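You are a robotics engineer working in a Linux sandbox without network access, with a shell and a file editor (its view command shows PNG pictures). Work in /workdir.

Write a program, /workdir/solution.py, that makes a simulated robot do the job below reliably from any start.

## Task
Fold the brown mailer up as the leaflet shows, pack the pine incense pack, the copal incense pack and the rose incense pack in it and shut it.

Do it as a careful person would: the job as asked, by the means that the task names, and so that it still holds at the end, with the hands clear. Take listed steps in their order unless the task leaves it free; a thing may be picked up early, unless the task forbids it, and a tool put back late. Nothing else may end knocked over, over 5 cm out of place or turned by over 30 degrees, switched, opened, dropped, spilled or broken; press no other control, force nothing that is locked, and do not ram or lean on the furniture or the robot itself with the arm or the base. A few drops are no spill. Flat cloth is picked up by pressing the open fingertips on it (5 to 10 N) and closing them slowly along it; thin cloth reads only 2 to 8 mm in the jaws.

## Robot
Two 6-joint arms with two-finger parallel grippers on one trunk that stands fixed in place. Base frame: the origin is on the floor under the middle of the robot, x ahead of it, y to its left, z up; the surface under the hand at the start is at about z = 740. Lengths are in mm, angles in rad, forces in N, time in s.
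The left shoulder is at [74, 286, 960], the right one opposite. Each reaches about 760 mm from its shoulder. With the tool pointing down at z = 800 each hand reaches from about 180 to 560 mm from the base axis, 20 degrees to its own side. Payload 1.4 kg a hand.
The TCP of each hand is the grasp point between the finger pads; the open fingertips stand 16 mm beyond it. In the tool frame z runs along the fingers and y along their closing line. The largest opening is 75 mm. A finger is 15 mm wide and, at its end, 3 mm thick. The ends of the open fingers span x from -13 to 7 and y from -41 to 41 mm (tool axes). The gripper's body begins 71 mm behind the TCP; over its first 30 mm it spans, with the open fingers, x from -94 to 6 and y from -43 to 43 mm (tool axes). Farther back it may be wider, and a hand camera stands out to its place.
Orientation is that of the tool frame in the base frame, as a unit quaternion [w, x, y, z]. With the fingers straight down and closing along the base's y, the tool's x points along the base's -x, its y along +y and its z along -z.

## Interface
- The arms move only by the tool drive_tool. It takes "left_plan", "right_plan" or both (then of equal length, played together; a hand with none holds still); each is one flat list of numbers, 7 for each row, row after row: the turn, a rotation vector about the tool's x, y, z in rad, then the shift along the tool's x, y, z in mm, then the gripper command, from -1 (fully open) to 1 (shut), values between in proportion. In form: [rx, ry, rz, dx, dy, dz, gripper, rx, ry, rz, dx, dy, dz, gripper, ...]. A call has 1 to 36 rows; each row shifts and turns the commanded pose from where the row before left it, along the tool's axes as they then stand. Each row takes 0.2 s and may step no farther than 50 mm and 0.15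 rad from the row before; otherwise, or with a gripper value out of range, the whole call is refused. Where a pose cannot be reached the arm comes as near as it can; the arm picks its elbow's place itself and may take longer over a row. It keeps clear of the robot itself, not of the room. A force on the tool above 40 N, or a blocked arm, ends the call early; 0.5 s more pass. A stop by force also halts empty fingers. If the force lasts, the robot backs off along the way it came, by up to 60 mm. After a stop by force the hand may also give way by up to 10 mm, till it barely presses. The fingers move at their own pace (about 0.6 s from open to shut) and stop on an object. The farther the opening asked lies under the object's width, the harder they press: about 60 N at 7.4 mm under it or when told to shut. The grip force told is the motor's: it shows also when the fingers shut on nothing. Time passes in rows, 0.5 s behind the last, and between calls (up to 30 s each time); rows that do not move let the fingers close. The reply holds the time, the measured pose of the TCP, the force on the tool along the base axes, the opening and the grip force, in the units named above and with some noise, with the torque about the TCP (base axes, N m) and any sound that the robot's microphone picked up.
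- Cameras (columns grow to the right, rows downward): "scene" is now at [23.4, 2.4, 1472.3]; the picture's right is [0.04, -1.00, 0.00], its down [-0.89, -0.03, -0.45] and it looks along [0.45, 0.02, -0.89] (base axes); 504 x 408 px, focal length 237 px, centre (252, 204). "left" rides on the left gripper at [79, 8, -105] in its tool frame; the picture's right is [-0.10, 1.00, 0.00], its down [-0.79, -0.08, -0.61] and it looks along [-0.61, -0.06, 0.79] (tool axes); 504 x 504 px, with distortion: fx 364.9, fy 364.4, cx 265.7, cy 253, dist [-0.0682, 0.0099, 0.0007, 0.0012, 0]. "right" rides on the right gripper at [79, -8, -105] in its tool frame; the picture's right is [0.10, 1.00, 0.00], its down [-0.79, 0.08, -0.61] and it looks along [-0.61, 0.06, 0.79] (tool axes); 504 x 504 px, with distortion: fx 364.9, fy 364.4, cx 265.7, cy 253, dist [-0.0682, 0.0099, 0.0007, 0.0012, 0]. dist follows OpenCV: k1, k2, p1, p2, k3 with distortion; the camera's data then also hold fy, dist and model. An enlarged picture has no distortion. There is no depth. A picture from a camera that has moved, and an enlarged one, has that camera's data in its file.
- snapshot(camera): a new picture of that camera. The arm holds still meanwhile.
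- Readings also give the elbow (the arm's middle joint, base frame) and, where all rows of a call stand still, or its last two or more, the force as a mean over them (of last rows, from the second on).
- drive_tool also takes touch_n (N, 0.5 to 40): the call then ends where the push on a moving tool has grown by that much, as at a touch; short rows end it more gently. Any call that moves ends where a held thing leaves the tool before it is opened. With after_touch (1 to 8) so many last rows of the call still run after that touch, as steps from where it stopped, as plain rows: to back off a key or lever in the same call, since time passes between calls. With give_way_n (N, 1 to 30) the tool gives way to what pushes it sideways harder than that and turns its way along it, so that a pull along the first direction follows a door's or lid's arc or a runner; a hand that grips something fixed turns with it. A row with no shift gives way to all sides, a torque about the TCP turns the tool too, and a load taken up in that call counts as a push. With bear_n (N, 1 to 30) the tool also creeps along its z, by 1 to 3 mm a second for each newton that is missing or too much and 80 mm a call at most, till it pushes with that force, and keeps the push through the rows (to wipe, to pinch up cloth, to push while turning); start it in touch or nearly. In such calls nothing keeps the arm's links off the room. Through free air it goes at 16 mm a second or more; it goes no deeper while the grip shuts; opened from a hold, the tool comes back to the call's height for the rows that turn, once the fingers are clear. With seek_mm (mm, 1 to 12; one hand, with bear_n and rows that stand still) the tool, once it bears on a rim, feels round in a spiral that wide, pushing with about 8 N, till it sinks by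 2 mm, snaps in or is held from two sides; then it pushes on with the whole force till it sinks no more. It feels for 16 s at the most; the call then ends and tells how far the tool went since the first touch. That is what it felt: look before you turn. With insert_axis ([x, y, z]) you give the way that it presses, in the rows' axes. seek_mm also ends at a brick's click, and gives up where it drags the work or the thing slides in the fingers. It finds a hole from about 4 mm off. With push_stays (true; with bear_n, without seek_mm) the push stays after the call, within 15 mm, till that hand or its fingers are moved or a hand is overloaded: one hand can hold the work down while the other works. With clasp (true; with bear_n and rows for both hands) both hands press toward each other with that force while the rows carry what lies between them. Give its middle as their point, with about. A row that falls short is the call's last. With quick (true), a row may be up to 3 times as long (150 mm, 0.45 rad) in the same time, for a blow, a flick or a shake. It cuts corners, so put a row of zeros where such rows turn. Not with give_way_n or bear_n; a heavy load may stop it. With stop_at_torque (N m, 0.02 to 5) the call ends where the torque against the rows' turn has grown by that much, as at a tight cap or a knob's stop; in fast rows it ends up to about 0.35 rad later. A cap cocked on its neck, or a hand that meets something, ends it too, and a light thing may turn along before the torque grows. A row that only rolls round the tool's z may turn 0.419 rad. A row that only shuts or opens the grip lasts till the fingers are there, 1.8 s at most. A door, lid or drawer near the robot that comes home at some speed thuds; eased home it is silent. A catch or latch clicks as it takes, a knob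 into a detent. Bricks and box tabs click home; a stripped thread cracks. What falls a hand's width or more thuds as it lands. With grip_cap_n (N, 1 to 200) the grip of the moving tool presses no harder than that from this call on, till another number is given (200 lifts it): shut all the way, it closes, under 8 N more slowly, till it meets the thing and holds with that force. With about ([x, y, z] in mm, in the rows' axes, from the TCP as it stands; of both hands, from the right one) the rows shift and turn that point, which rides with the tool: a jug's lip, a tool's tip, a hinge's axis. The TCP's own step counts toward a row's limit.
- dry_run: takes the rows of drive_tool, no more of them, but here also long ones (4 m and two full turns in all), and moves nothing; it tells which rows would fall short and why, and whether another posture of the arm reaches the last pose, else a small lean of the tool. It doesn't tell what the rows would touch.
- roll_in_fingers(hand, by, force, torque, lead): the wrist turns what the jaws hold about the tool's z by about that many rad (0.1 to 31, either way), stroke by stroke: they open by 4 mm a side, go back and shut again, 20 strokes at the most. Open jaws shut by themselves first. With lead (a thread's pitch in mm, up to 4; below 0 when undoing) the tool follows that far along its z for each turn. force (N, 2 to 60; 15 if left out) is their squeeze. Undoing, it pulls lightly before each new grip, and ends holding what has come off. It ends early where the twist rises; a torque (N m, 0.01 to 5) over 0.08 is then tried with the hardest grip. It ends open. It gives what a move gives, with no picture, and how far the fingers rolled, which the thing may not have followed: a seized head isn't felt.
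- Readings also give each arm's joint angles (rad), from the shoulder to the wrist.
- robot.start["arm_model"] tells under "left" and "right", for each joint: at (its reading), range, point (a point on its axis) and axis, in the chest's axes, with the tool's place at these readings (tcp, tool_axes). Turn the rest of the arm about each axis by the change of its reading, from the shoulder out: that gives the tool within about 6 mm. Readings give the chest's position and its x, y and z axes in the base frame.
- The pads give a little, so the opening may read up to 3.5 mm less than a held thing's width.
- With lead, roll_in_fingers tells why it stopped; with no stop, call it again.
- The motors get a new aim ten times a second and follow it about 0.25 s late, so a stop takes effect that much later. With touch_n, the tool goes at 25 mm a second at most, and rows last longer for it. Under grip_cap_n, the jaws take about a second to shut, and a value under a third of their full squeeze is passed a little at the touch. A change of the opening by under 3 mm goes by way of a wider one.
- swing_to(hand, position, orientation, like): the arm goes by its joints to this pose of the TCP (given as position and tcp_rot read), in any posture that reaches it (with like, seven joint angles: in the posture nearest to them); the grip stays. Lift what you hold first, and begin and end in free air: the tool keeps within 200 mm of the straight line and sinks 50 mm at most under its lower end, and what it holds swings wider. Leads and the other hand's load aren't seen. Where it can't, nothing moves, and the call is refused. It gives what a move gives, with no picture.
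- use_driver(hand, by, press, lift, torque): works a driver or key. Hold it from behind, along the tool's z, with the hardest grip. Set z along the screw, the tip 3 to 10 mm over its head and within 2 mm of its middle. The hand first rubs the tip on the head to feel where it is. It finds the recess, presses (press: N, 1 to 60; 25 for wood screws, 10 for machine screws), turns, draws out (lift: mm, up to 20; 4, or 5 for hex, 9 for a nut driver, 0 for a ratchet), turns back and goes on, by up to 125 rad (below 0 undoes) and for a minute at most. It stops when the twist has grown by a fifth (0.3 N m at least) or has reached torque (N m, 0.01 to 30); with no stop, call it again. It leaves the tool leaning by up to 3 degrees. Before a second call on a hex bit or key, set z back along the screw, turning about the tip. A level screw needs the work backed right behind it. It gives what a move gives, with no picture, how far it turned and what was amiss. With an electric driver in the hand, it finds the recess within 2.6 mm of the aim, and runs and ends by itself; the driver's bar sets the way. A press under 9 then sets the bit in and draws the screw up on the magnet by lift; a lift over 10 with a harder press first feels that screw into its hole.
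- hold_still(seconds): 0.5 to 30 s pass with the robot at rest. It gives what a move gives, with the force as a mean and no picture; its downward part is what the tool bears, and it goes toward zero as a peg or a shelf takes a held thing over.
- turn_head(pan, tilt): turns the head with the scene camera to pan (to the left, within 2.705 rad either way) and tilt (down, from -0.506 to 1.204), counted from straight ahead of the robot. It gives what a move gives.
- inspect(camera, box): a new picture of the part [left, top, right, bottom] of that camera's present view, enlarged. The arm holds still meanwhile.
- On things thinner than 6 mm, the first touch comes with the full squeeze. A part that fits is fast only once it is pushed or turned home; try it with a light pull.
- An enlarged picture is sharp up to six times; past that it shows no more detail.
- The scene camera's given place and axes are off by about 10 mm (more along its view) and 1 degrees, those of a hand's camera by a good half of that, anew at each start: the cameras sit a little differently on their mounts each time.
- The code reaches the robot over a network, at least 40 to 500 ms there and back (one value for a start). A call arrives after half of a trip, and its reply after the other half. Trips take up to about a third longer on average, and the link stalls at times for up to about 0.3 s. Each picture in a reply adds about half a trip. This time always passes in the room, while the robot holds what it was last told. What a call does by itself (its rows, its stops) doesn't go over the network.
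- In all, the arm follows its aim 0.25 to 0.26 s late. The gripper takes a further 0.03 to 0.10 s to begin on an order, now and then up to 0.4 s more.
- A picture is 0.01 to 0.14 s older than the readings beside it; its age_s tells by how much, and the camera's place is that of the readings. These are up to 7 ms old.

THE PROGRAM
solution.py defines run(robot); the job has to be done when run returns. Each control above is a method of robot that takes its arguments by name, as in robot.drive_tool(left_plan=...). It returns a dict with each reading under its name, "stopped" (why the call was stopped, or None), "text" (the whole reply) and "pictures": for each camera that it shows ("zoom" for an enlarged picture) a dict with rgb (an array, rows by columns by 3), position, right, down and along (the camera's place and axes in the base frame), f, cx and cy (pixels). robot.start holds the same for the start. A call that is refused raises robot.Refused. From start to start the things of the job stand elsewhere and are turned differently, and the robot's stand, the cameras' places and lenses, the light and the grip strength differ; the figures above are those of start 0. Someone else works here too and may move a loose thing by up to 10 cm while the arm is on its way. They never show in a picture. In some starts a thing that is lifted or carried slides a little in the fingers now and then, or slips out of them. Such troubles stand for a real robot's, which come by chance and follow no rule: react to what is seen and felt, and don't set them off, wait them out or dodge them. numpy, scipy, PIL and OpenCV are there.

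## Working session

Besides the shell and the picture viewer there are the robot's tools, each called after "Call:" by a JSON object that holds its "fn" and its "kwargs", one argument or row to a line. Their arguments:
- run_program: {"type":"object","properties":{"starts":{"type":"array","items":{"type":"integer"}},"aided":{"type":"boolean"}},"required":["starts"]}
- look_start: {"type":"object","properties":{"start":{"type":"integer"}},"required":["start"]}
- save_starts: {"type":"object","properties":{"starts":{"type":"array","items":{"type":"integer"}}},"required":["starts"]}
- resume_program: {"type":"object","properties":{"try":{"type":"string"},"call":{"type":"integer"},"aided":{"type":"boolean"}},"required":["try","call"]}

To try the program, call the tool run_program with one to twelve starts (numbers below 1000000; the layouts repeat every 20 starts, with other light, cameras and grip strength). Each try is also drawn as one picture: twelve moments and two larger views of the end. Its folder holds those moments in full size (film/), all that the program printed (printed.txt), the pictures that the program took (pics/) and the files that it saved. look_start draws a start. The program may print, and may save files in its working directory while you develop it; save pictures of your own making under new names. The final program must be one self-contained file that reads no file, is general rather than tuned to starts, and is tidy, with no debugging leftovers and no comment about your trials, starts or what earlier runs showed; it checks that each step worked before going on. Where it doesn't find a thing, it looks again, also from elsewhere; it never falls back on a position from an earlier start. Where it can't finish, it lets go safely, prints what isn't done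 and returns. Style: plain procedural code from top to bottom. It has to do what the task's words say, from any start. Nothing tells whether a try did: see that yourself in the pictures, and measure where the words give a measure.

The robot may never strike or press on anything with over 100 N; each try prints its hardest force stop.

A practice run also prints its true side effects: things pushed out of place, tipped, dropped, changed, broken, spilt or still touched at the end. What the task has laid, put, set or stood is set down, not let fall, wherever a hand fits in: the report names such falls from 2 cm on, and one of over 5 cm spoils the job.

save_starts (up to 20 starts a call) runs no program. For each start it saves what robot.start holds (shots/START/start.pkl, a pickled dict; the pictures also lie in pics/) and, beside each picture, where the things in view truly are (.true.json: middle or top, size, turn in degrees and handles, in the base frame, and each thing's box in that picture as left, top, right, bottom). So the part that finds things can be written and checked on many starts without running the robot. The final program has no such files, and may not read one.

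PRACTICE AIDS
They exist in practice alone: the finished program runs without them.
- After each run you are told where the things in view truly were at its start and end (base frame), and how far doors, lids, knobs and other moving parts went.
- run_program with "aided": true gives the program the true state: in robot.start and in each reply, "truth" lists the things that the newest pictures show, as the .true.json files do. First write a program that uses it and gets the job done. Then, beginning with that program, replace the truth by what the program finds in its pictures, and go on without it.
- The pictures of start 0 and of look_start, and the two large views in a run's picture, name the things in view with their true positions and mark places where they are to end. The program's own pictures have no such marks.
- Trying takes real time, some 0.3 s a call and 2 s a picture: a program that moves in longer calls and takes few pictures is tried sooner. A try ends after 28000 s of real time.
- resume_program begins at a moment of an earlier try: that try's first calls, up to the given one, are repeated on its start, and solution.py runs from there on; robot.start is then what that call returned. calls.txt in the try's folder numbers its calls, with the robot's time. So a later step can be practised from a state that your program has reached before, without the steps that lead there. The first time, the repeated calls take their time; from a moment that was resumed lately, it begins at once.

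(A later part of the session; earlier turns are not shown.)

```bash
cd /workdir; cat src/f_fold.py; cat src/dev.py; cat e.py
```

```text
# ---------------------------------------------------------------- folding: shared means
# Places and directions are written for the left side and mirrored for the right.

CREASE_STIFFNESS = 0.064
PINCH_PRESS = 24.0
HOLD_PRESS = 28.0


def mirrored(side, point):
    return vec(*point) * (1, SIDE[side], 1)


def mirrored_axes(side, R):
    return frame(mirrored(side, R[:, 2]), mirrored(side, R[:, 0]))


def leaning(side, lean, towards, camera):
    """Tool axes of a hand that leans from upright towards a compass direction (0: the lid, 90: its own side),
    with the camera towards another."""
    return frame(-mirrored(side, (sin(lean) * cos(towards), sin(lean) * sin(towards), cos(lean))),
                 mirrored(side, (cos(camera), sin(camera), 0)))


def box_goal(rig, tip, R, gap=0.0, force=NO_FORCE):
    spin = rz(rig["box"][2])
    return in_room(rig["box"], tip), spin @ R, gap, spin @ force


def tip_in_box(rig, hand):
    return in_box(rig["box"], tip_pose(rig, hand)[0])


def set_after(angle):
    """The angle to which a crease springs back from a fold."""
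    return float(np.clip(0.66 * angle - 12, 0, 71))


def crease_moment(name, rest, angle):
    """What it takes (N mm) to hold a crease that rests at one angle at another."""
    _, crease, outward, outline = PANELS[name]
    ends = [p @ vec(outward[1], outward[0]) for p in np.array(outline) if abs((p - crease) @ outward) < 0.1]
    return CREASE_STIFFNESS * np.ptp(ends) * max(angle - max(rest, set_after(angle)), 0)


def above(goal, height):
    """The same pose without force, drawn back along the fingers until it is this high over the table."""
    tip, R, gap, _ = goal
    return tip - R[:, 2] * (TABLE + height - tip[2]) / -R[2, 2], R, gap, NO_FORCE


def lifted(goal, height):
    return vec(*goal[0][:2], TABLE + height), goal[1], goal[2], NO_FORCE


def hold_down(rig, hand, point, R):
    """Pin the mailer's floor to the table with shut fingertips."""
    goal = box_goal(rig, (*point, CARD + 3), R)
    travel(rig, **{hand: lifted(goal, 110)})
    drive(rig, **{hand: [lifted(goal, 14)]})
    settle(rig, hand)
    rig["hold"] = hand, goal
    drive(rig, 70, **{hand: [goal, holding(rig, NO_FORCE)]})


def lean_holder(rig, R):
    """Roll the holding hand on its fingertips."""
    hand, goal = rig["hold"]
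    rig["hold"] = hand, (goal[0], rz(rig["box"][2]) @ R, *goal[2:])
    drive(rig, 100, **{hand: [holding(rig, NO_FORCE)]})


def holding(rig, push):
    """The holding hand's goal while the other hand pushes the mailer with this force."""
    tip, R, gap, _ = rig["hold"][1]
    return tip, R, gap, vec(-0.7 * push[0], -0.7 * push[1], -HOLD_PRESS)


def drive_held(rig, speed, hand, path, **options):
    return drive(rig, speed, **options, **{hand: path, rig["hold"][0]: [holding(rig, goal[3]) for goal in path]})


def let_go(rig):
    hand, goal = rig.pop("hold")
    drive(rig, 150, **{hand: [goal, lifted(goal, 20), lifted(goal, 110)]})


def stand_aside(rig):
    travel(rig, **{hand: (vec(330, rig["box"][1] / 2 + 340 * s, 900), rx(-20 * s) @ DOWN, rig["goal"][hand][2], NO_FORCE)
                   for hand, s in SIDE.items()})


def pinch_up(rig, side, edge, outward, camera, roll, grip, tilt=0.0):
    """Raise a flat flap: one fingertip pins its crease, the other pinches its edge, and the hand rolls.

    Gives the angle at which the flap then rests, or None if it has slipped."""
    out = vec(*outward, 0)

    def rolled(angle, gap, press, rise=0, asked=None):
        spin = turn(np.cross(out, (0, 0, 1)), angle)
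        inner = vec(*edge, CARD + rise) - out * (71.5 if angle < 0 else 68)
        return box_goal(rig, mirrored(side, inner + spin @ out * gap / 2),
                        mirrored_axes(side, spin @ frame((0, tilt, -1), (*camera, 0))), asked or gap, vec(0, 0, -press))

    over = rolled(-2.5, 75.0, 0)
    travel(rig, **{side: above(over, 60)})
    drive(rig, **{side: [above(over, 9)]})
    settle(rig, side)
    drive(rig, 70, **{side: [over, rolled(-2.5, 75.0, PINCH_PRESS)]})
    if SHUT[0]: rig["shut"] = [side]
    drive(rig, 200, cap=grip, pause=0 if SHUT[0] else 5, **{side: [rolled(-2.5, 75.0, PINCH_PRESS, asked=None if SHUT[0] else 54.0)]})
    angles, gaps = np.linspace(4, roll, 7), [rig["read"][side + "_opening"]]
    for part in (angles[:1], angles[1:3], angles[3:]):
        drive(rig, 55, **{side: [rolled(a, 66.0, PINCH_PRESS, asked=54.0) for a in part]})
        gaps.append(rig["read"][side + "_opening"])
        if gaps[-1] < 59:
            break
    DEBUG("   pinch gaps", gaps); PEEK(rig, side)
    rest = set_after(part[-1])
    drive(rig, 140, **{side: [rolled((part[-1] + rest) / 2, 66.0, PINCH_PRESS, asked=54.0), rolled(rest, 66.0, 10, asked=54.0)]})
    rig["shut"] = []
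    last = rolled(rest, 66.0, 0, 2, 75.0)
    drive(rig, 140, cap=200, **{side: [last, last, above(last, 100)]})
    return rest if gaps[-1] >= 59 else None


SHUT = [True]


def push_goal(rig, folds, name, spot, R, moment, lever, riding=(0, 0), clear=0.0):
    """Where shut fingertips push a panel at a flat spot, and with what force.

    While the panel lies flatter than riding[1] degrees its edge, at spot, rides on the fingers riding[0] behind their tips."""
    outward, normal = panel_directions(folds, name)
    back, face = panel_directions(dict(folds, **{name: max(folds[name], riding[1])}), name)
    stand_off = CARD / 2 + clear + 6.3 * abs(face @ R[:, 0]) + 2.7 * abs(face @ R[:, 1])
    tip = on_panel(folds, name, (*spot, CARD / 2)) - riding[0] * back - stand_off * face
    return box_goal(rig, tip, R, 0.0, moment / lever * (normal - 0.35 * outward))


def push_fold(rig, hand, name, goal_at, target):
    """Push a panel round to the target angle and ease it back; goal_at gives the hand's goal for an angle and a moment."""
    rest = rig["folds"][name]
    path = [goal_at(a, crease_moment(name, rest, a)) for a in np.linspace(rest, target, int((target - rest) / 12) + 2)]
    drive_held(rig, 90, hand, path)
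    goal, normal = path[-1], unit(path[-1][0] - goal_at(target - 2, crease_moment(name, rest, target))[0])
    for _ in range(3):
        short = (goal[0] - tip_pose(rig, hand)[0]) @ normal
        DEBUG("   push", name, "short %.1f" % short, "miss", in_box(rig["box"], goal[0]) - tip_in_box(rig, hand), rig["read"][hand + "_force"], goal[3])
        if short < 3:
            break
        goal = (*goal[:3], goal[3] + normal * min(0.3 * short, 3))
        drive_held(rig, 90, hand, [goal])
    PEEK(rig, hand)
    rest = max(rest, set_after(target))
    angles = np.linspace(target, rest - 7, int((target - rest) / 15) + 2)[1:]
    drive_held(rig, 160, hand, [goal_at(a, 0.6 * crease_moment(name, rest, a)) for a in angles])
    rig["folds"][name] = rest


def moved(rig, side, goal, step):
    """A goal without force, shifted by a step in the mailer's axes."""
    return goal[0] + rz(rig["box"][2]) @ mirrored(side, step), goal[1], goal[2], NO_FORCE


# ---------------------------------------------------------------- folding the tray

def lift(rig, side, name, *pinch):
    for _ in range(3):
        rest = pinch_up(rig, side, *pinch)
        if rest:
            rig["folds"][name] = rest
            return
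        if "hold" not in rig:
            stand_aside(rig)
            locate(rig)
    raise Failed("the %s wall could not be raised" % name)


def lift_strip(rig, side):
    lift(rig, side, side + " inner", (-24, 260), (0, 1), (-1, 0), 48, 10)


def lift_back(rig, side):
    lift(rig, side, "back", (116.2, 121), (1, 0), (0, 1), 57, 18, 0.08)


def lift_front(rig, side):
    lift(rig, side, "front", (-118.5, 50), (-1, 0), (0, 1), 40, 14)


def push_lid_up(rig, side):
    """Raise the back wall further from under the lid's far corner, where there is most room."""
    def goal_at(angle, moment):
        folds = dict(rig["folds"], back=angle, lid=moment * 0.56 / 13)
        return push_goal(rig, folds, "lid", (211, 84 * SIDE[side]), leaning(side, 78, 100, 190), moment, 160,
                         clear=np.interp(angle + folds["lid"], (25, 80), (7, 2)))

    start = goal_at(rig["folds"]["back"] - 3, 0)
    outside = moved(rig, side, start, (-9, 52, 4))
    travel(rig, **{side: lifted(outside, 140)})
    drive(rig, 160, **{side: [outside, start]})
    push_fold(rig, side, "back", goal_at, 78)
    drive(rig, 200, **{side: [moved(rig, side, rig["goal"][side], (0, 100, 0))]})


def push_back(rig, side):
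    """Overbend the back wall from behind, at the notch between its ear and the lid's wing."""
    def goal_at(angle, moment):
        R = leaning(side, np.interp(angle, (35, 90), (75, 64)), 95, 180)
        return push_goal(rig, dict(rig["folds"], back=angle), "back", (119, 88 * SIDE[side]), R, moment, 72)

    start = goal_at(rig["folds"]["back"] - 5, 0)
    drive(rig, 160, **{side: [moved(rig, side, start, (-6, 95, 6)), start]})
    push_fold(rig, side, "back", goal_at, 126)
    drive(rig, 200, **{side: [moved(rig, side, rig["goal"][side], (0, 105, 15))]})


def push_front(rig, side):
    """One push on the front wall from outside, as deep under its edge as the fingers get."""
    depth = min(71 * sin(rig["folds"]["front"]) - 3, 23)

    def goal_at(angle, moment):
        R = mirrored_axes(side, rx(-22) @ ry(-14) @ rz(-90) @ DOWN)
        return push_goal(rig, dict(rig["folds"], front=angle), "front", (-118.5, 32 * SIDE[side]), R, moment,
                         71 - depth * (angle > 64), (depth, 64))

    outside = moved(rig, side, goal_at(rig["folds"]["front"], 0), (-8, 0, 0))
    travel(rig, **{side: lifted(outside, 90)})
    drive(rig, 140, **{side: [moved(rig, side, outside, (0, 0, 14))]})
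    settle(rig, side)
    drive(rig, 80, **{side: [outside]})
    push_fold(rig, side, "front", goal_at, 126 if depth > 20 else 76)
    outside = moved(rig, side, rig["goal"][side], (-10, 0, 0))
    drive(rig, 200, **{side: [outside, lifted(outside, 90)]})


def push_ear(rig, side, wall):
    """Turn an ear in, from the outside of its wall."""
    name, end = "%s %s ear" % (side, wall), {"front": -1, "back": 1}[wall]

    def goal_at(angle, moment):
        R = leaning(side, 58, 100, 180) if wall == "back" else leaning(side, 50, 103, 135)
        return push_goal(rig, dict(rig["folds"], **{name: angle}), name, (end * 92, 140 * SIDE[side]), R, moment, 30)

    start = goal_at(rig["folds"][name] - 20, 0)
    outside = moved(rig, side, start, (end * 12, 42, 12))
    travel(rig, **{side: lifted(outside, 100)})
    drive(rig, 160, **{side: [outside, start]})
    push_fold(rig, side, name, goal_at, 122)
    drive(rig, 200, **{side: [moved(rig, side, rig["goal"][side], (0, 65, 45))]})


# The roll of a side wall: outer wall's fold, both top folds together, the hand's lean, its opening, and the force
# that it exerts (inwards, upwards).
ROLL = np.array([
    (0, 20, 55, 0, 0, 0), (12, 27, 55, 0, 0.4, 0.8), (30, 36, 55, 20, 1.2, 1.0), (45, 45, 55, 70, 2.0, 0.6),
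    (60, 56, 55, 75, 2.8, 0), (75, 75, 52, 60, 3.5, -1), (88, 90, 38, 53, 4.0, -2.5), (92, 115, 26, 45, 3.0, -4),
    (92, 140, 14, 33, 1.5, -5), (91, 165, 4, 19, 0, -6), (90, 180, 0, 9, 0, -6)])


def roll_goal(rig, side, outer, top, lean, gap, inwards, upwards):
    folds = dict(rig["folds"], **{side + " outer": outer, side + " top": max(top - 20, 0) * 0.56})
    folds[side + " inner"] = top - folds[side + " top"]
    R = turn(mirrored(side, (-1, 0, 0)) * SIDE[side], lean) @ ry(-18 * (outer > 20)) @ DOWN
    touch = on_panel(folds, side + " inner", (-6, 234 * SIDE[side], -2.5 * (outer + top < 140)))
    tip = touch + R[:, 1] * SIDE[side] * gap / 2
    tip[2] = max(tip[2], 4)
    return box_goal(rig, tip, R, gap, mirrored(side, (0, -inwards, upwards))), folds


def roll_side(rig, side):
    """Raise the outer wall and roll the inner one over the ears until its tab clicks into the floor."""
    path = [roll_goal(rig, side, *row)[0] for row in ROLL]
    travel(rig, **{side: above(path[0], 60)})
    drive(rig, 140, **{side: [above(path[0], 30)]})
    settle(rig, side)
    drive(rig, 70, **{side: [path[0]]})
    for k in range(1, len(path), 2):
        drive_held(rig, 60, side, path[k:k + 2])
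        DEBUG("   roll", ROLL[k + 1][:2], "miss", in_box(rig["box"], path[k + 1][0]) - tip_in_box(rig, side), rig["read"][side + "_force"], rig["read"][side + "_opening"]); PEEK(rig, side)
    drive_held(rig, 60, side, [(*path[-1][:2], 0.0, path[-1][3])], pause=3)
    DEBUG("   squeezed", rig["read"][side + "_opening"]); PEEK(rig, side)
    loose = (*path[-1][:2], 30.0, NO_FORCE)
    drive_held(rig, 100, side, [loose, loose, above(loose, 100)])

import pickle, os
from PIL import Image
np.set_printoptions(precision=1, suppress=True, linewidth=200)
DEBUG = print
START = {}
def key_of(robot): return "%.1f_%.1f_%.1f" % tuple(robot.start["pictures"]["scene"]["position"])
def cached(robot):
    rig = new_rig(robot); import glob
    old, _ = pickle.load(open("/workdir/state/cal_" + key_of(robot) + ".pkl", "rb"))
    for k in ("cal", "scene", "box"): rig[k] = old[k]
    centre_on_arms(rig)
    return rig
LONG = {"front wall": "front", "back wall": "back", "lid": "lid", "tuck flap": "tuck"}
for _s in ("left", "right"):
    for _n, _k in (("front ear", "front ear"), ("back ear", "back ear"), ("outer wall", "outer"), ("wall top", "top"), ("inner wall", "inner"), ("lid wing", "wing")):
        LONG[_s + " " + _n] = _s + " " + _k
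def take(rig, T):
    for n, t in T.items():
        if "now" in t and n[13:] in LONG: rig["folds"][LONG[n[13:]]] = t["now"]
def PEEK(rig, hand): truth(rig, "      peek")
def sync(rig, tag=""):
    take(rig, truth(rig, "%s %.0fs" % (tag, rig["read"]["time"]), half=200))
    import json, glob; TRUE.append((tag, rig["box"].copy(), dict(rig["folds"]), rig["scene"].copy())); pickle.dump(TRUE, open("true.pkl", "wb"))
TRUE = []
def save(rig, name, **extra):
    pickle.dump(({k: v for k, v in rig.items() if k != "robot"}, extra), open(name + ".pkl", "wb"))
def load(robot, path):
    rig, extra = pickle.load(open("/workdir/runs/" + path + ".pkl", "rb"))
    rig["robot"] = robot
    if "goal" not in rig: rig["goal"] = {h: park_pose(h) for h in SIDE}
    if "box" in extra: rig["box"] = extra["box"]
    return rig, extra
SHORT = {"front wall": "F", "back wall": "B", "lid": "LID", "tuck flap": "TUCK"}
for _s in ("left", "right"):
    for _n, _k in (("front ear", "fe"), ("back ear", "be"), ("outer wall", "o"), ("wall top", "t"), ("inner wall", "i"), ("lid wing", "w")):
        SHORT[_s + " " + _n] = _s[0].upper() + _k
def truth(rig, tag="", cams=("scene",), at=None, half=260):
    T = {}
    for c in cams:
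        if c == "scene":
            whole = shifted(rig["head"], rig["scene"])
            centre = in_room(rig["box"], (30, 0, 40) if at is None else at)
            x, y = project(whole, centre)
            w = half * whole["f"][0] / ((centre - whole["p"]) @ whole["R"][:, 2])
            r = rig["robot"].inspect(camera="scene", box=[int(x - w), int(y - 0.81 * w), int(x + w), int(y + 0.81 * w)])
        else:
            r = rig["robot"].snapshot(camera=c)
        for t in r.get("truth", []): T[t["name"]] = t
    o = " ".join("%s=%.1f" % (SHORT[n[13:]], t["now"]) for n, t in sorted(T.items()) if "now" in t and n[13:] in SHORT and abs(t["now"]) > 0.6)
    m = T.get("brown mailer")
    print(tag, "|", o, "|", "%.0f %.0f %.0f yaw %.0f tilt %.0f" % (*m["centre"], m["yaw"], m["tilt"]) if m else "")
    return T
def state(rig, h, tag=""):
    p, R = tip_pose(rig, h)
    print(tag, h, "aim", in_box(rig["box"], rig["goal"][h][0]), "at", in_box(rig["box"], p), "F", rig["read"][h + "_force"], "gap", rig["read"][h + "_opening"], rig["read"]["stopped"] or "", rig["read"].get("sound", ""))
def bp(rig, p, R, gap=0.0, F=(0, 0, 0)):
    return in_room(rig["box"], p), rz(rig["box"][2]) @ R, gap, rz(rig["box"][2]) @ F
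LOG = []
_drive = drive
STRICT = [True]
def drive(rig, *a, **k):
    ok = _drive(rig, *a, **k)
    known = ("time", "left_", "right_", "chest", "head", "left joints", "right joints", "stops so far")
    for line in rig["read"]["text"].split("\n"):
        if not line.startswith(known): print("   !!", line[:170])
    if not ok and STRICT[0]:
        state(rig, "left"); state(rig, "right"); sync(rig, "abort"); raise Failed("drive")
    return ok

def swing(rig, h, g): return travel(rig, **{h: g})
def fg(rig, p, R, gap, side, F=(0, 0, 0)):
    return bp(rig, vec(*p) - R @ (0, side * gap / 2, 0), R, gap, F)

def fstate(rig, h, side, tag=""):
    p, R = tip_pose(rig, h); g = rig["goal"][h]
    print(tag, h[0], "aim", in_box(rig["box"], g[0] + g[1] @ (0, side * g[2] / 2, 0)), "at", in_box(rig["box"], p + R @ (0, side * g[2] / 2, 0)), "F", rig["read"][h + "_force"], "gap", rig["read"][h + "_opening"], rig["read"]["stopped"] or "", end=" ")


def run(robot):
    try: main(robot)
    except Exception as e:
        import traceback; print("EXC", repr(e), [(f.name, f.lineno) for f in traceback.extract_tb(e.__traceback__)][1:5])

def which(robot):
    import glob
    for f in glob.glob("/workdir/shots/*/start.pkl"):
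        if np.allclose(pickle.load(open(f, "rb"))["pictures"]["scene"]["position"], robot.start["pictures"]["scene"]["position"]): return int(f.split("/")[-2])
def main(robot):
    rig = cached(robot); n = which(robot); LEAN = 33 if n == 4 else 41; SHUT[0] = n != 7
    def check(tag, loc=True):
        stand_aside(rig); sync(rig, tag)
        if loc: locate(rig)
    def need(name, a):
        if rig["folds"][name] < a: raise Failed(name)
    stand_aside(rig)
    lift_strip(rig, "right"); check("strip", True)
    hold_down(rig, "left", (-7, 14), leaning("left", 39, 98, 100))
    lift_back(rig, "right"); sync(rig, "liftB"); need("back", 17)
    push_lid_up(rig, "right"); sync(rig, "lidup"); need("back", 30)
    lean_holder(rig, leaning("left", LEAN, 182, 92))
    push_back(rig, "right"); sync(rig, "pushB")
    let_go(rig); check("B"); need("back", 52)
    lift_front(rig, "right"); check("liftF"); need("front", 7)
    hold_down(rig, "left", (15, 20), leaning("left", 29, 98, 108))
    for _ in range(3):
        if rig["folds"]["front"] < 60: push_front(rig, "right"); sync(rig, "pushF")
    let_go(rig); check("F"); need("front", 55)
    hold_down(rig, "left", (0, 35), leaning("left", 28, 95, 95))
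    push_ear(rig, "right", "back"); sync(rig, "earB")
    push_ear(rig, "right", "front"); sync(rig, "earF"); save(rig, "ears")
    roll_side(rig, "right"); let_go(rig); check("side")
```

```bash
cd /workdir; cat src/a_math.py src/c_arm.py
```

```text
"""Fold a roll-end mailer with two arms, pack three incense packs in it and shut it."""
import cv2
import numpy as np
from scipy.ndimage import map_coordinates
from scipy.optimize import least_squares
from scipy.spatial.transform import Rotation

# ---------------------------------------------------------------- geometry (mm, degrees)

TABLE = 740.0
SIDE = {"left": 1, "right": -1}
OTHER = {"left": "right", "right": "left"}
DOWN = np.diag([-1.0, 1.0, -1.0])
TIP = np.array([0.0, 0.0, 16.0])


def vec(*x):
    return np.array(x, float)


def unit(v):
    v = np.asarray(v, float)
    return v / np.linalg.norm(v, axis=-1, keepdims=True)


def rot(w):
    return cv2.Rodrigues(np.asarray(w, float))[0]


def rotvec(R):
    return Rotation.from_matrix(R).as_rotvec()


def turn(axis, degrees):
    return rot(unit(axis) * np.radians(degrees))


def rx(degrees):
    return turn((1, 0, 0), degrees)


def ry(degrees):
    return turn((0, 1, 0), degrees)


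def rz(degrees):
    return turn((0, 0, 1), degrees)


def cos(degrees):
    return np.cos(np.radians(degrees))


def sin(degrees):
    return np.sin(np.radians(degrees))


def frame(z, x):
    """Tool axes with the fingers along z and the camera side towards x."""
    z = unit(z)
    x = unit(np.asarray(x, float) - z * (z @ x))
    return np.c_[x, np.cross(z, x), z]


# ---------------------------------------------------------------- arm kinematics

JOINT_POINT = np.array([[0, 0, 0], [20, 0, 0], [20, 0, 264], [-40, 0, 509], [-79.5, 0, 583], [-40, 0, 583]])
JOINT_AXIS = np.array([[0, 0, 1], [0, 1, 0], [0, 1, 0], [0, 1, 0], [1, 0, 0], [0, 0, 1]], float)
JOINT_LOW = vec(-2.58, -1.535, 0.035, -1.535, -1.535, -2.059)
JOINT_HIGH = vec(2.58, 2.059, 3.054, 1.535, 1.535, 2.059)
LINK_MASS = ((1, (20, 0, 132), 1.5), (2, (-35, 0, 385), 1.0), (3, (-60, 0, 560), 0.5),
             (4, (-45, 0, 590), 0.4), (5, (-40, 0, 660), 0.7))
WRIST_TO_TCP = vec(44, 0, 166.25)


def shoulder(hand):
    return vec(60, 300 * SIDE[hand], 960)


def joints_for(hand, p, R):
    """Joint angles (zero: arm straight up) for a TCP pose; beyond reach, the stretched arm."""
    w = p - R @ WRIST_TO_TCP - shoulder(hand)
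    swing = np.arctan2(w[1], w[0])
    local = rot((0, 0, -swing)) @ R
    yaw = -np.arcsin(np.clip(local[1, 2], -1, 1))
    pitch = (np.arctan2(local[0, 2], local[2, 2]) + 0.5) % (2 * np.pi) - 0.5
    rest = (rot((0, pitch, 0)) @ rot((yaw, 0, 0))).T @ local
    x = np.hypot(w[0], w[1]) - 20 - 74 * np.sin(pitch)
    z = w[2] - 74 * np.cos(pitch)
    upper, fore = 264, np.hypot(60, 245)
    bend = np.arccos(np.clip((x * x + z * z - upper ** 2 - fore ** 2) / (2 * upper * fore), -1, 1))
    lift = np.arctan2(x, z) - np.arctan2(fore * np.sin(bend), upper + fore * np.cos(bend))
    elbow = bend + np.arctan2(60, 245)
    return vec(swing, lift, elbow, pitch - lift - elbow, yaw, np.arctan2(rest[1, 0], rest[0, 0]))


def reach_margin(hand, p, R):
    """How far (rad) the nearest joint is from its end; the stretched elbow counts as an end."""
    q = joints_for(hand, p, R)
    return min((q - JOINT_LOW).min(), (JOINT_HIGH - q).min(), q[2] - 0.45)


# Balls (centre in tool axes from the fingertips, radius) that stand for the hand behind its fingers.
HAND_BALLS = np.array([(x, y, -102, 17) for x in (-8, -80) for y in (-30, 30)]
                      + [(85, 0, -129, 22), (-44, 0, -150, 32), (-44, 0, -185, 45)], float)


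def room_margin(tip, R):
    """How far the hand is from the table and from the robot's own plate, which overhangs the table."""
    x, _, z = (tip + HAND_BALLS[:, :3] @ R.T).T
    return (np.minimum(np.maximum(x - 162, z - 852), z - TABLE) - HAND_BALLS[:, 3]).min()


def links_at(hand, q):
    R, t, links = np.eye(3), shoulder(hand), []
    for point, axis, angle in zip(JOINT_POINT, JOINT_AXIS, q):
        step = rot(axis * angle)
        t = t + R @ (point - step @ point)
        R = R @ step
        links.append((R, t))
    return links


def tool_at(hand, q):
    R, t = links_at(hand, q)[-1]
    return t + R @ (JOINT_POINT[5] + WRIST_TO_TCP), R


def weight_torques(hand, q):
    links = links_at(hand, q)
    points = np.array([t + R @ p for (R, t), p in zip(links, JOINT_POINT)])
    axes = np.array([R @ a for (R, _), a in zip(links, JOINT_AXIS)])
    torque = np.zeros(6)
    for k, centre, mass in LINK_MASS:
        arm = links[k][1] + links[k][0] @ centre - points[:k + 1]
        torque[:k + 1] += 9.81e-3 * mass * (arm[:, 0] * axes[:k + 1, 1] - arm[:, 1] * axes[:k + 1, 0])
    return torque


# ---------------------------------------------------------------- where the arms truly are
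# An arm's calibration: joint offsets [0:6], sag of joints 2 to 5 [6:10], turn [10:13] and shift [13:16]
# of its foot, turn [16:19] and shift [19:22] of its camera on the mount.

CALIBRATION_SPREAD = np.r_[[0.05] * 6, 0.003, 0.004, 0.015, 0.015, 0.01, 0.01, 0.03, 20, 20, 5, [0.012] * 3, [6] * 3]
FINGER_CORNER = vec(6.0, 1.5, 15.5)


def camera_mount(hand):
    s = SIDE[hand]
    along = unit((-0.609, -0.0595 * s, 0.791))
    right = unit(np.cross((0, 0, -1), along) * (1, 1, 0))
    return vec(79, 8 * s, -105), np.c_[right, np.cross(along, right), along]


def joint_errors(hand, cal, q):
    return cal[:6] + np.r_[0, cal[6:10] * weight_torques(hand, q)[1:5], 0]


def true_pose(hand, cal, p, R):
    """The TCP's true pose for a pose as the motors read it."""
    q = joints_for(hand, p, R)
    p, R = tool_at(hand, q + joint_errors(hand, cal, q))
    foot = rot(cal[10:13])
    return foot @ (p - shoulder(hand)) + shoulder(hand) + cal[13:16], foot @ R


def motor_pose(hand, cal, p, R):
    """The pose to command so that the TCP truly is at p, R."""
    foot = rot(cal[10:13])
    q = joints_for(hand, foot.T @ (p - shoulder(hand) - cal[13:16]) + shoulder(hand), foot.T @ R)
    return tool_at(hand, q - joint_errors(hand, cal, q - joint_errors(hand, cal, q)))


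def true_mount(hand, cal):
    place, axes = camera_mount(hand)
    return place + cal[19:22], rot(cal[16:19]) @ axes


def true_view(hand, cal, view):
    """A hand camera's view with the camera where it truly is."""
    place, axes = camera_mount(hand)
    R = view["R"] @ axes.T
    R = rot(rotvec(R))
    p, R = true_pose(hand, cal, view["p"] - R @ place, R)
    place, axes = true_mount(hand, cal)
    return dict(view, p=p + R @ place, R=R @ axes)


def fingertip_pixels(views):
    """The two open fingertips, from pictures that show them before changing backgrounds."""
    bright = np.percentile([v["rgb"][..., 0] for v in views], 85, axis=0).astype(np.float32)
    fine = cv2.resize(bright, None, fx=4, fy=4, interpolation=cv2.INTER_CUBIC)
    level = (np.percentile(bright[120:260, 150:380], 70) + np.median(bright[330:400, 110:140])) / 2
    _, labels = cv2.connectedComponents((fine < level).astype(np.uint8))
    dark = (fine < level) & (labels == np.bincount(labels[1800:][labels[1800:] > 0]).argmax())
    tips = []
    for left, right in ((90, 265), (275, 470)):
        rows, columns = np.nonzero(dark[:, 4 * left:4 * right])
        top = rows.min()
        tips.append(((columns[(rows >= top + 6) & (rows <= top + 12)].mean() + 0.5) / 4 + left - 0.5, top / 4 - 0.5))
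    return np.array(tips)


def sighting(view, box, edges, x):
    """A camera pose measured on the blank, with the weights that its accuracy deserves."""
    seen = shifted(view, x)
    steps = np.diag([1e-4] * 3 + [0.03] * 3)
    base = edge_misses(seen, box, edges)
    slope = np.array([(edge_misses(shifted(seen, s), box, edges) - base) / s.max() for s in steps]).T
    spread = np.linalg.inv(slope.T @ slope / 0.6 ** 2) + np.diag([0.002] * 3 + [0.6] * 3) ** 2
    return seen["p"], seen["R"], np.linalg.cholesky(np.linalg.inv(spread)).T


def fit_arm(hand, cal, sightings, tips=None):
    """Calibration that explains the sightings [(view as read, place, axes, weights)] and the fingertips."""
    corners = np.array([FINGER_CORNER * (1, s, 1) + (0, 37.5 * s, 0) for s in (-1, 1)])

    def misses(cal):
        out = [cal / CALIBRATION_SPREAD]
        for view, p, R, weights in sightings:
            model = true_view(hand, cal, view)
            out.append(weights @ np.r_[rotvec(model["R"] @ R.T), model["p"] - p])
        if tips is not None:
            p, R = true_mount(hand, cal)
            out.append((project(dict(sightings[0][0], p=p, R=R), corners) - tips).ravel() / 0.4)
        return np.concatenate(out)

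    fit = least_squares(misses, cal, x_scale=CALIBRATION_SPREAD, loss="soft_l1", f_scale=2.5, max_nfev=15)
    return fit.x, fit.fun[22:]


# ---------------------------------------------------------------- moving
# A goal for a hand is (fingertip point, tool axes, opening, force that the tips exert), truly, in the room.

ROW_TIME = 0.2
JOINT_STIFFNESS = vec(80, 80, 80, 13, 13, 13)
NO_FORCE = np.zeros(3)


class Failed(Exception):
    """A step that could not be done."""


def new_rig(robot):
    rig = {"robot": robot, "read": robot.start, "head": view_of(robot.start["pictures"]["scene"]),
           "scene": np.zeros(6), "cal": {h: np.zeros(22) for h in SIDE}, "goal": {}, "aim": {}, "trim": {},
           "folds": dict(FLAT), "shut": []}
    for hand in SIDE:
        restart_from_here(rig, hand, 75.0)
    return rig


def read_pose(rig, hand):
    w, x, y, z = rig["read"][hand + "_tcp_rot"]
    return np.array(rig["read"][hand + "_position"], float), Rotation.from_quat((x, y, z, w)).as_matrix()


def tip_pose(rig, hand):
    """Where the fingertips are now."""
    p, R = true_pose(hand, rig["cal"][hand], *read_pose(rig, hand))
    return p + R @ TIP, R


def restart_from_here(rig, hand, gap):
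    rig["aim"][hand], rig["trim"][hand] = read_pose(rig, hand), np.zeros(3)
    rig["goal"][hand] = (*tip_pose(rig, hand), gap, NO_FORCE)


def command_for(rig, hand, goal):
    """The pose to command for a goal: the soft joints are led ahead by what the force bends them."""
    tip, R, _, force = goal
    p, R = motor_pose(hand, rig["cal"][hand], tip - R @ TIP, R)
    if not force.any():
        return p, R
    q = joints_for(hand, p, R)
    torque = [np.cross(p + R @ TIP - t - L @ point, force) @ L @ axis / 1000
              for (L, t), point, axis in zip(links_at(hand, q), JOINT_POINT, JOINT_AXIS)]
    return tool_at(hand, q + torque / JOINT_STIFFNESS)


def between(a, b, share):
    return (a[0] + (b[0] - a[0]) * share, a[1] @ rot(rotvec(a[1].T @ b[1]) * share),
            a[2] + (b[2] - a[2]) * share, a[3] + (b[3] - a[3]) * share)


def rows_needed(a, b, speed):
    way = np.linalg.norm(b[0] - a[0]) + 3 * np.linalg.norm(b[3] - a[3])
    return max(1, int(np.ceil(max(way / min(speed * ROW_TIME, 42),
                                  np.linalg.norm(rotvec(a[1].T @ b[1])) / min(speed / 700, 0.135),
                                  abs(b[2] - a[2]) / min(speed * ROW_TIME * 2, 25)) - 1e-6)))


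def drive(rig, speed=120.0, pause=0, cap=None, **paths):
    """Lead one or both hands through lists of goals, in step, at no more than speed (mm/s)."""
    goals = {hand: [rig["goal"][hand]] for hand in paths}
    for k in range(max(len(path) for path in paths.values())):
        legs = {hand: (goals[hand][-1], path[min(k, len(path) - 1)]) for hand, path in paths.items()}
        count = max(rows_needed(a, b, speed) for a, b in legs.values())
        for hand, (a, b) in legs.items():
            goals[hand] += [between(a, b, (i + 1) / count) for i in range(count)]
    rows = {hand: [] for hand in paths}
    for hand in paths:
        for goal in goals[hand][1:] + goals[hand][-1:] * pause:
            (p0, R0), (p1, R1) = rig["aim"][hand], command_for(rig, hand, goal)
            p1 = p1 + rig["trim"][hand]
            grip = 1.0 if hand in rig["shut"] else np.clip(1 - goal[2] / 37.5, -1, 1)
            rows[hand].append(np.r_[rotvec(R0.T @ R1), R0.T @ (p1 - p0), grip])
            rig["aim"][hand], rig["goal"][hand] = (p1, R1), goal
    for first in range(0, len(next(iter(rows.values()))), 36):
        plans = {hand + "_plan": np.ravel(rows[hand][first:first + 36]).tolist() for hand in paths}
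        rig["read"] = rig["robot"].drive_tool(**plans, **({"grip_cap_n": cap} if cap else {}))
        if rig["read"]["stopped"] or "out of reach" in rig["read"]["text"]:
            for hand in paths:
                restart_from_here(rig, hand, rig["goal"][hand][2])
            return False
    return True


def travel(rig, speed=220.0, pause=0, **goals):
    """A long way through free air: the tips go straight, the wrists turn as their joints allow."""
    paths = {}
    for hand, goal in goals.items():
        a, b = (joints_for(hand, g[0] - g[1] @ TIP, g[1]) for g in (rig["goal"][hand], goal))
        steps = [between(rig["goal"][hand], goal, share) + (share,) for share in (1 / 3, 2 / 3)]
        paths[hand] = [(p, tool_at(hand, a + (b - a) * share)[1], gap, NO_FORCE) for p, _, gap, _, share in steps] + [goal]
        rig["trim"][hand] = np.zeros(3)
    return drive(rig, speed, pause, **paths)


def settle(rig, *hands):
    """In free air: take up most of what the soft joints leave between goal and reading."""
    for hand in hands:
        rig["trim"][hand] = rig["trim"][hand] + 0.6 * np.clip(rig["goal"][hand][0] - tip_pose(rig, hand)[0], -12, 12)
    drive(rig, **{hand: [rig["goal"][hand]] for hand in hands})


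def look(rig, hand):
    return true_view(hand, rig["cal"][hand], view_of(rig["robot"].snapshot(camera=hand)["pictures"][hand]))


def look_down(rig, centre, half_width):
    """An enlarged view from the head of the place around a point."""
    whole = shifted(rig["head"], rig["scene"])
    x, y = project(whole, np.asarray(centre, float))
    w = half_width * whole["f"][0] / ((centre - whole["p"]) @ whole["R"][:, 2])
    w = min(w, 250)
    x, y = np.clip(x, w, 504 - w), np.clip(y, 0.81 * w, 408 - 0.81 * w)
    reply = rig["robot"].inspect(camera="scene", box=[int(x - w), int(y - 0.81 * w), int(x + w), int(y + 0.81 * w)])
    return shifted(view_of(reply["pictures"]["zoom"]), rig["scene"])


def park_pose(hand):
    return vec(290, 430 * SIDE[hand], 960), rz(-30 * SIDE[hand]) @ DOWN, 75.0, NO_FORCE
```

```bash
cd /workdir; cat src/b_see.py src/d_cal.py src/e_track.py
```

```text
# ---------------------------------------------------------------- pictures

def view_of(picture):
    """A picture as a camera (place p, axes R, lens) with its brightness and colour maps."""
    rgb = picture["rgb"].astype(np.float32)
    soft = np.log(cv2.GaussianBlur(rgb, (0, 0), 1.2) + 4)
    red, warm = soft[..., 0] - soft[..., 1], soft[..., 0] - soft[..., 2]
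    brown = (warm > np.percentile(warm, 88)) & (soft[..., 0] > 3.5)
    return {"p": np.array(picture["position"], float),
            "R": np.c_[picture["right"], picture["down"], picture["along"]],
            "f": vec(picture["f"], picture.get("fy", picture["f"])),
            "c": vec(picture["cx"], picture["cy"]) - 0.5,
            "dist": picture.get("dist", np.zeros(5)),
            "rgb": picture["rgb"],
            "light": np.log(cv2.GaussianBlur(rgb[..., 0], (0, 0), 0.6) + 25),
            "red": red - np.median(red[brown]),
            "warm": warm - np.median(warm[brown])}


def project(view, points):
    d = (points - view["p"]) @ view["R"]
    depth = np.maximum(d[..., 2], 1.0)
    x, y = np.clip(d[..., 0] / depth, -1.5, 1.5), np.clip(d[..., 1] / depth, -1.5, 1.5)
    k1, k2, p1, p2 = view["dist"][:4]
    r = x * x + y * y
    k = 1 + k1 * r + k2 * r * r
    bent = np.stack([x * k + 2 * p1 * x * y + p2 * (r + 2 * x * x),
                     y * k + p1 * (r + 2 * y * y) + 2 * p2 * x * y], -1)
    return bent * view["f"] + view["c"]


def rays(view, pixels):
    lens = np.array([[view["f"][0], 0, view["c"][0]], [0, view["f"][1], view["c"][1]], [0, 0, 1]])
    flat = cv2.undistortPoints(np.asarray(pixels, float).reshape(-1, 1, 2), lens, np.asarray(view["dist"], float))[:, 0]
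    return np.c_[flat, np.ones(len(flat))] @ view["R"].T


def on_plane(view, pixels, z):
    d = rays(view, pixels)
    return view["p"] + d * ((z - view["p"][2]) / d[:, 2:])


def sample(image, pixels, outside=np.nan):
    return map_coordinates(image, [pixels[..., 1], pixels[..., 0]], order=1, cval=outside)


def shifted(view, x):
    """The view with its camera turned by x[:3] and moved by x[3:]."""
    return dict(view, R=rot(x[:3]) @ view["R"], p=view["p"] + x[3:6])


def card_map(view):
    """+1 where a pixel is card brown, -1 where it is table green, 0 elsewhere."""
    card = (view["red"] > -0.12) & (view["warm"] > -0.2)
    return card.astype(np.float32) - (view["red"] < -0.29)


# ---------------------------------------------------------------- the mailer
# Box axes: x from the front wall to the lid, y to the left, z up, origin under the floor's middle.
# A panel is (parent, a point of its crease, its direction away from the crease, its outline), all as laid flat.

CARD = 3.0


def mailer_panels():
    def whole(half):
        return half + [(x, -y) for x, y in half[::-1]]

    panels = {
        "floor": (None, (0, 0), (1, 0), whole([(-47.5, 113.3), (47.5, 113.3)])),
        "front": ("floor", (-47.5, 0), (-1, 0), whole([(-107.5, 2), (-118.5, 11), (-118.5, 110), (-47.5, 110)])),
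        "back": ("floor", (47.5, 0), (1, 0), whole([(47.5, 110), (118.7, 110)])),
        "lid": ("back", (118.7, 0), (1, 0), whole([(118.7, 102), (210.6, 102)])),
        "tuck": ("lid", (210.6, 0), (1, 0), whole([(210.6, 97.5), (255, 97), (265, 94.3), (272.5, 87), (275.5, 77)]))}
    ear = [(51.5, 110), (51.5, 149.5), (55, 153), (101.5, 153), (116, 128), (116.5, 110)]
    wing = [(121.5, 102), (121.5, 110), (124.5, 117), (132.5, 133.5), (144.5, 149.5), (160, 164), (182, 164), (203.5, 102)]
    for side, s in SIDE.items():
        for name, parent, crease, outline in (
                ("front ear", "front", 110, [(-x, y) for x, y in ear[::-1]]),
                ("back ear", "back", 110, ear),
                ("wing", "lid", 102, wing),
                ("outer", "floor", 113.3, [(-49, 113.3), (-49, 184.4), (49, 184.4), (49, 113.3)]),
                ("top", side + " outer", 184.4, [(-49, 184.4), (-49, 191.1), (49, 191.1), (49, 184.4)]),
                ("inner", side + " top", 191.1, [(-44.8, 191.1), (-42, 260), (42, 260), (44.8, 191.1)])):
            panels[side + " " + name] = (parent, (0, s * crease), (0, s), [(x, s * y) for x, y in outline[::s]])
    return panels


PANELS = mailer_panels()
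FLAT = dict.fromkeys(PANELS, 0.0)


def placing(folds, name):
    """The turn and shift that take a panel from its flat place to where the folds (degrees) put it."""
    parent, crease, outward, _ = PANELS[name]
    if parent is None:
        return np.eye(3), np.zeros(3)
    R, t = placing(folds, parent)
    step, crease = turn((outward[1], -outward[0], 0), folds[name]), vec(*crease, CARD / 2)
    return R @ step, t + R @ (crease - step @ crease)


def on_panel(folds, name, flat_points):
    R, t = placing(folds, name)
    return np.asarray(flat_points, float) @ R.T + t


def panel_directions(folds, name):
    """A panel's direction away from its crease, and the way that it moves as it is folded further."""
    R, _ = placing(folds, name)
    return R @ (*PANELS[name][2], 0), R[:, 2]


HALF_OUTLINE = np.array([
    (-118.5, 11), (-118.5, 110), (-116.5, 110), (-116, 128), (-101.5, 153), (-55, 153), (-51.5, 149.5),
    (-49, 155), (-49, 184.4), (-44.8, 184.4), (-42, 260), (42, 260), (44.8, 184.4), (49, 184.4), (49, 155),
    (51.5, 149.5), (55, 153), (101.5, 153), (116, 128), (116.5, 110), (121.5, 110), (124.5, 117),
    (132.5, 133.5), (144.5, 149.5), (160, 164), (182, 164), (203.5, 102), (210.6, 102), (210.6, 97.5),
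    (255, 97), (265, 94.3), (272.5, 87), (275.5, 77), (275.5, 0)])


def outline_points(step=5.0):
    """Points on the top edge of the flat blank, and their outward normals."""
    points, normals = [], []
    for a, b in zip(HALF_OUTLINE[:-1], HALF_OUTLINE[1:]):
        length = np.linalg.norm(b - a)
        tx, ty = (b - a) / length
        for s in np.arange(3, length - 2.9, step) if length > 9 else ():
            x, y = a + vec(tx, ty) * s
            if y < 259 or abs(x) > 13:
                points += [(x, y, CARD), (x, -y, CARD)]
                normals += [(-ty, tx, 0), (-ty, -tx, 0)]
    return np.array(points), np.array(normals)


def in_room(box, points):
    """Box coordinates to the room's, for a box at (x, y, turn)."""
    return np.asarray(points, float) @ rz(box[2]).T + (box[0], box[1], TABLE)


def in_box(box, points):
    return (np.asarray(points, float) - (box[0], box[1], TABLE)) @ rz(box[2])


def outline_edges(view, box, reach):
    """Where the blank's outline meets the table in the picture: points, pixels and normals."""
    local, outward = outline_points()
    points, outward = in_room(box, local), outward @ rz(box[2]).T
    at = project(view, points)
    along = unit(project(view, points + np.cross((0, 0, 1), outward)) - at + 1e-9)
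    across = project(view, points + outward) - at
    across = unit(across - along * (across * along).sum(1, keepdims=True) + 1e-9)
    steps = np.arange(-reach - 5, reach + 5.1, 0.5)
    line = at[:, None] + across[:, None] * steps[None, :, None]
    light, kind = np.exp(sample(view["light"], line)), sample(card_map(view), line, 0)
    drop = np.nan_to_num(light[:, 9:-11] - light[:, 11:-9])
    fits = np.where((kind[:, 3:-17] > 0.5) & (kind[:, 20:] < -0.5), drop, 0)
    rows, best = np.arange(len(at)), fits.argmax(1)
    found = (fits[rows, best] > 6) & (best > 0) & (best < drop.shape[1] - 1)
    best = np.clip(best, 1, drop.shape[1] - 2)
    a, b, c = drop[rows, best - 1], drop[rows, best], drop[rows, best + 1]
    offset = steps[10:-10][best] + 0.5 * np.clip(0.5 * (a - c) / np.minimum(a - 2 * b + c, -1e-6), -1, 1)
    return local[found], (at + across * offset[:, None])[found], across[found]


def edge_misses(view, box, edges):
    local, pixels, across = edges
    return ((project(view, in_room(box, local)) - pixels) * across).sum(1)


def outline_score(view, kinds, box, margin=7):
    local, outward = outline_points(12)
    inner, outer = in_room(box, local - margin * outward), in_room(box, local + margin * outward)
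    return (sample(kinds, project(view, inner), 0) - sample(kinds, project(view, outer), 0)).mean() / 2


def search_blank(view):
    """Rough place of the flat blank in a view from above, and how well it matches."""
    xs, ys = np.arange(0, 900, 4.0), np.arange(-600, 600, 4.0)
    grid = np.stack(np.broadcast_arrays(xs[None], ys[:, None], TABLE), -1)
    kinds = sample(card_map(view), project(view, grid), 0).astype(np.float32)
    whole = np.r_[HALF_OUTLINE, HALF_OUTLINE[::-1] * (1, -1)]
    best = (-1, None)
    for degrees in range(-50, 51, 2):
        shape = np.zeros((161, 161), np.uint8)
        cv2.fillPoly(shape, [np.round(whole @ rz(degrees)[:2, :2].T / 4 + 80).astype(np.int32)], 1)
        rim = cv2.dilate(shape, np.ones((9, 9), np.uint8)) - shape
        core = shape - cv2.erode(shape, np.ones((9, 9), np.uint8))
        match = cv2.filter2D(kinds, -1, (core / core.sum() - rim / rim.sum()).astype(np.float32) / 2,
                             borderType=cv2.BORDER_CONSTANT)
        row, column = np.unravel_index(match.argmax(), match.shape)
        if match[row, column] > best[0]:
            best = (match[row, column], vec(xs[column], ys[row], degrees))
    return best


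def fit_blank(view, box, reaches=(12, 6, 3)):
    """Place of the flat blank seen by a camera whose pose is known, and the number of matching points."""
    for reach in reaches:
        edges = outline_edges(view, box, reach)
        if len(edges[0]) < 20:
            return box, 0
        box = least_squares(lambda b: edge_misses(view, b, edges), box, loss="cauchy", f_scale=reach / 5).x
    return box, int((abs(edge_misses(view, box, edges)) < 1).sum())


def fit_camera(view, box, rough):
    """Edges of the blank in a view whose camera pose is uncertain; None if they don't match."""
    x = np.zeros(6)
    if rough:
        local, outward = outline_points(10)
        pair = in_room(box, np.stack([local - 6 * outward, local + 6 * outward]))
        kinds, best = card_map(view), -np.inf
        moves = np.stack(np.meshgrid(*[np.arange(-72, 73, 4.0)] * 2), -1).reshape(-1, 1, 1, 2)
        for roll in np.radians(np.arange(-10, 11, 2.5)):
            seen = sample(kinds, project(shifted(view, np.r_[view["R"][:, 2] * roll, 0, 0, 0]), pair) + moves, 0)
            score = (seen[:, 0] - seen[:, 1]).sum(1)
            if score.max() > best:
                best, (du, dv) = score.max(), moves[score.argmax(), 0, 0] / view["f"]
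                x[:3] = view["R"] @ (0.9 * dv, -0.9 * du, roll)
    for reach in (16, 10, 5, 3, 3):
        edges = outline_edges(shifted(view, x), box, reach)
        if len(edges[0]) < 40:
            return None
        x = least_squares(lambda x: np.r_[edge_misses(shifted(view, x), box, edges), x[:3] * 3 * reach, x[3:] * reach / 60],
                          x, loss="cauchy", f_scale=reach / 6, x_scale=[0.01] * 3 + [3] * 3).x
    close = abs(edge_misses(shifted(view, x), box, edges)) < 1
    return (x, tuple(part[close] for part in edges)) if close.sum() >= 40 and close.mean() > 0.7 else None

# ---------------------------------------------------------------- finding the blank, calibrating on it

def find_blank(rig):
    """The flat blank's place; the head camera's own pose is corrected on it."""
    _, box = search_blank(view_of(rig["robot"].snapshot(camera="scene")["pictures"]["scene"]))
    rig["scene"] = np.zeros(6)
    wide = look_down(rig, in_room(box, (70, 0, 0)), 330)
    box, _ = fit_blank(wide, box, (20, 12, 8))
    views = [wide] + [look_down(rig, in_room(box, at), 150) for at in ((0, 150, 0), (0, -150, 0), (170, 0, 0))]
    x = np.zeros(6)
    for reach in (14, 7, 3, 3):
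        edges = [outline_edges(shifted(view, x), box, reach) for view in views]
        x = least_squares(lambda x: np.concatenate([edge_misses(shifted(v, x), box, e) for v, e in zip(views, edges)]),
                          x, loss="cauchy", f_scale=reach / 6, x_scale=[0.01] * 3 + [3] * 3).x
    rig["scene"] = x
    return box


def calibration_poses(hand, box, count):
    """Varied hand poses whose camera looks at the blank, in an order that is quick to go through."""
    rng, poses = np.random.default_rng(0), []
    for _ in range(20000):
        R = rot(rng.uniform(-1, 1, 3) * (0.8, 0.8, 0)) @ rz(rng.uniform(-110, 110)) @ DOWN
        tip = vec(rng.uniform(240, 470), box[1] / 2 + SIDE[hand] * rng.uniform(-120, 240), TABLE + rng.uniform(60, 130))
        camera, sight = tip + R @ (79, 0, -121), R @ unit((-0.45, 0, 0.89))
        if sight[2] > -0.65 or camera[2] < TABLE + 180 or (tip + R @ (-94, 0, -87))[0] > 540:
            continue
        spot = in_box(box, camera + sight * (TABLE - camera[2]) / sight[2])
        if np.hypot(spot[0] - 40, spot[1]) < 130 and room_margin(tip, R) > 35 and reach_margin(hand, tip - R @ TIP, R) > 0.15:
            poses.append((tip, R, 75.0, NO_FORCE))
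        if len(poses) == count:
            break
    order = [park_pose(hand)]
    while poses:
        order.append(poses.pop(int(np.argmin([rows_needed(order[-1], pose, 220) for pose in poses]))))
    return order[1:]


def calibrate(rig, hand, box):
    """Measure an arm's errors by looking at the blank from many poses."""
    sightings, cal = [], np.zeros(22)
    rig["cal"][hand] = cal
    restart_from_here(rig, hand, 75.0)
    for pose in calibration_poses(hand, box, 13):
        travel(rig, pause=1, **{hand: pose})
        read = view_of(rig["robot"].snapshot(camera=hand)["pictures"][hand])
        view = true_view(hand, cal, read)
        found = fit_camera(view, box, len(sightings) < 4)
        if found:
            sightings.append((read, *sighting(view, box, found[1], found[0])))
            if len(sightings) in (1, 2, 4, 7):
                cal, _ = fit_arm(hand, cal, sightings)
    travel(rig, **{hand: park_pose(hand)})
    if len(sightings) < 7:
        return False
    rig["cal"][hand], misses = fit_arm(hand, cal, sightings, fingertip_pixels([s[0] for s in sightings]))
    rig["goal"][hand] = (*tip_pose(rig, hand), 75.0, NO_FORCE)
    DEBUG(hand, len(sightings), "rms %.2f" % misses.std(), np.degrees(rig["cal"][hand][:6]), misses[-4:])
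    return misses.std() < 2.5


def centre_on_arms(rig):
    """Shift the room's axes so that the robot stands where it says it does."""
    shift = (rig["cal"]["left"][13:15] + rig["cal"]["right"][13:15]) / 2
    rig["box"][:2] -= shift
    rig["scene"][3:5] -= shift
    for hand in SIDE:
        rig["cal"][hand][13:15] -= shift
        restart_from_here(rig, hand, 75.0)


def survey(rig):
    """Find the blank and calibrate both arms; again if the blank has been moved meanwhile."""
    travel(rig, **{hand: park_pose(hand) for hand in SIDE})
    for _ in range(3):
        box = find_blank(rig)
        done = all(calibrate(rig, hand, box) for hand in SIDE)
        again, matches = fit_blank(look_down(rig, in_room(box, (70, 0, 0)), 330), box, (6, 3))
        DEBUG("box", box, again, matches, rig["read"]["time"])
        if done and matches > 100 and abs(again - box).max() < 1.5:
            rig["box"] = box
            return centre_on_arms(rig)
    raise Failed("the blank could not be measured")


# ---------------------------------------------------------------- following the mailer as it is folded

def rim_points(step=6.0):
    """For each panel, flat points along its outline (which runs clockwise) and their outward directions."""
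    rims = {}
    for name, (_, _, _, outline) in PANELS.items():
        corners, points, outward = np.array(outline, float), [], []
        for a, b in zip(corners, np.roll(corners, -1, 0)):
            length = np.linalg.norm(b - a)
            tx, ty = (b - a) / length
            for s in np.arange(4, length - 3.9, step):
                points.append((*(a + vec(tx, ty) * s), CARD / 2))
                outward.append((-ty, tx, 0))
        rims[name] = np.array(points), np.array(outward)
    return rims


RIMS = rim_points()


def skyline(view, box, folds):
    """Points of the mailer's outline as a camera sees it: box coordinates, and a step along and off each."""
    eye, mask = in_box(box, view["p"]), np.zeros(view["light"].shape, np.uint8)
    points, along, outward = [], [], []
    for name, (_, _, _, outline) in PANELS.items():
        R, t = placing(folds, name)
        facing = np.sign((eye - t) @ R[:, 2] - CARD / 2)
        corners = np.c_[outline, np.full(len(outline), CARD / 2)] @ R.T + t
        cv2.fillPoly(mask, [np.round(project(view, in_room(box, corners))).astype(np.int32)], 1)
        points.append((RIMS[name][0] + (0, 0, facing * CARD / 2)) @ R.T + t)
        along.append(np.cross((0, 0, 1), RIMS[name][1]) @ R.T)
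        outward.append(RIMS[name][1] @ R.T)
    points, along, outward = (np.concatenate(part) for part in (points, along, outward))
    at = project(view, in_room(box, points))
    along = unit(project(view, in_room(box, points + along)) - at + 1e-9)
    across = project(view, in_room(box, points + outward)) - at
    across = unit(across - along * (across * along).sum(1, keepdims=True) + 1e-9)
    free = sum(sample(mask.astype(np.float32), at + k * across, 1) for k in (3, 6, 9)) < 0.3
    return points[free], at[free], across[free]


def skyline_edges(view, box, folds, reach):
    """Where that outline meets the table in the picture: points, pixels and normals."""
    local, at, across = skyline(view, box, folds)
    steps = np.arange(-reach - 5, reach + 5.1, 0.5)
    line = at[:, None] + across[:, None] * steps[None, :, None]
    red, kind = sample(view["red"], line), sample(card_map(view), line, 0)
    drop = np.nan_to_num(red[:, 8:-12] - red[:, 12:-8])
    fits = np.where((kind[:, 3:-17] > 0.5) & (kind[:, 20:] < -0.5), drop, 0)
    found = fits.max(1) > 0.08
    return local[found], (at + across * steps[10:-10][fits.argmax(1), None])[found], across[found]


def locate(rig):
    """Measure the place of the partly folded mailer anew."""
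    view, box = look_down(rig, in_room(rig["box"], (30, 0, 30)), 290), rig["box"]
    for reach in (16, 8, 4, 3):
        edges = skyline_edges(view, box, rig["folds"], reach)
        weights = 1 / (1 + edges[0][:, 2] / 12)
        box = least_squares(lambda b: weights * edge_misses(view, b, edges), box, loss="cauchy", f_scale=reach / 6).x
    DEBUG("   locate", box - rig["box"], len(weights), (abs(edge_misses(view, box, edges)) < 1).sum())
    rig["box"] = box
```

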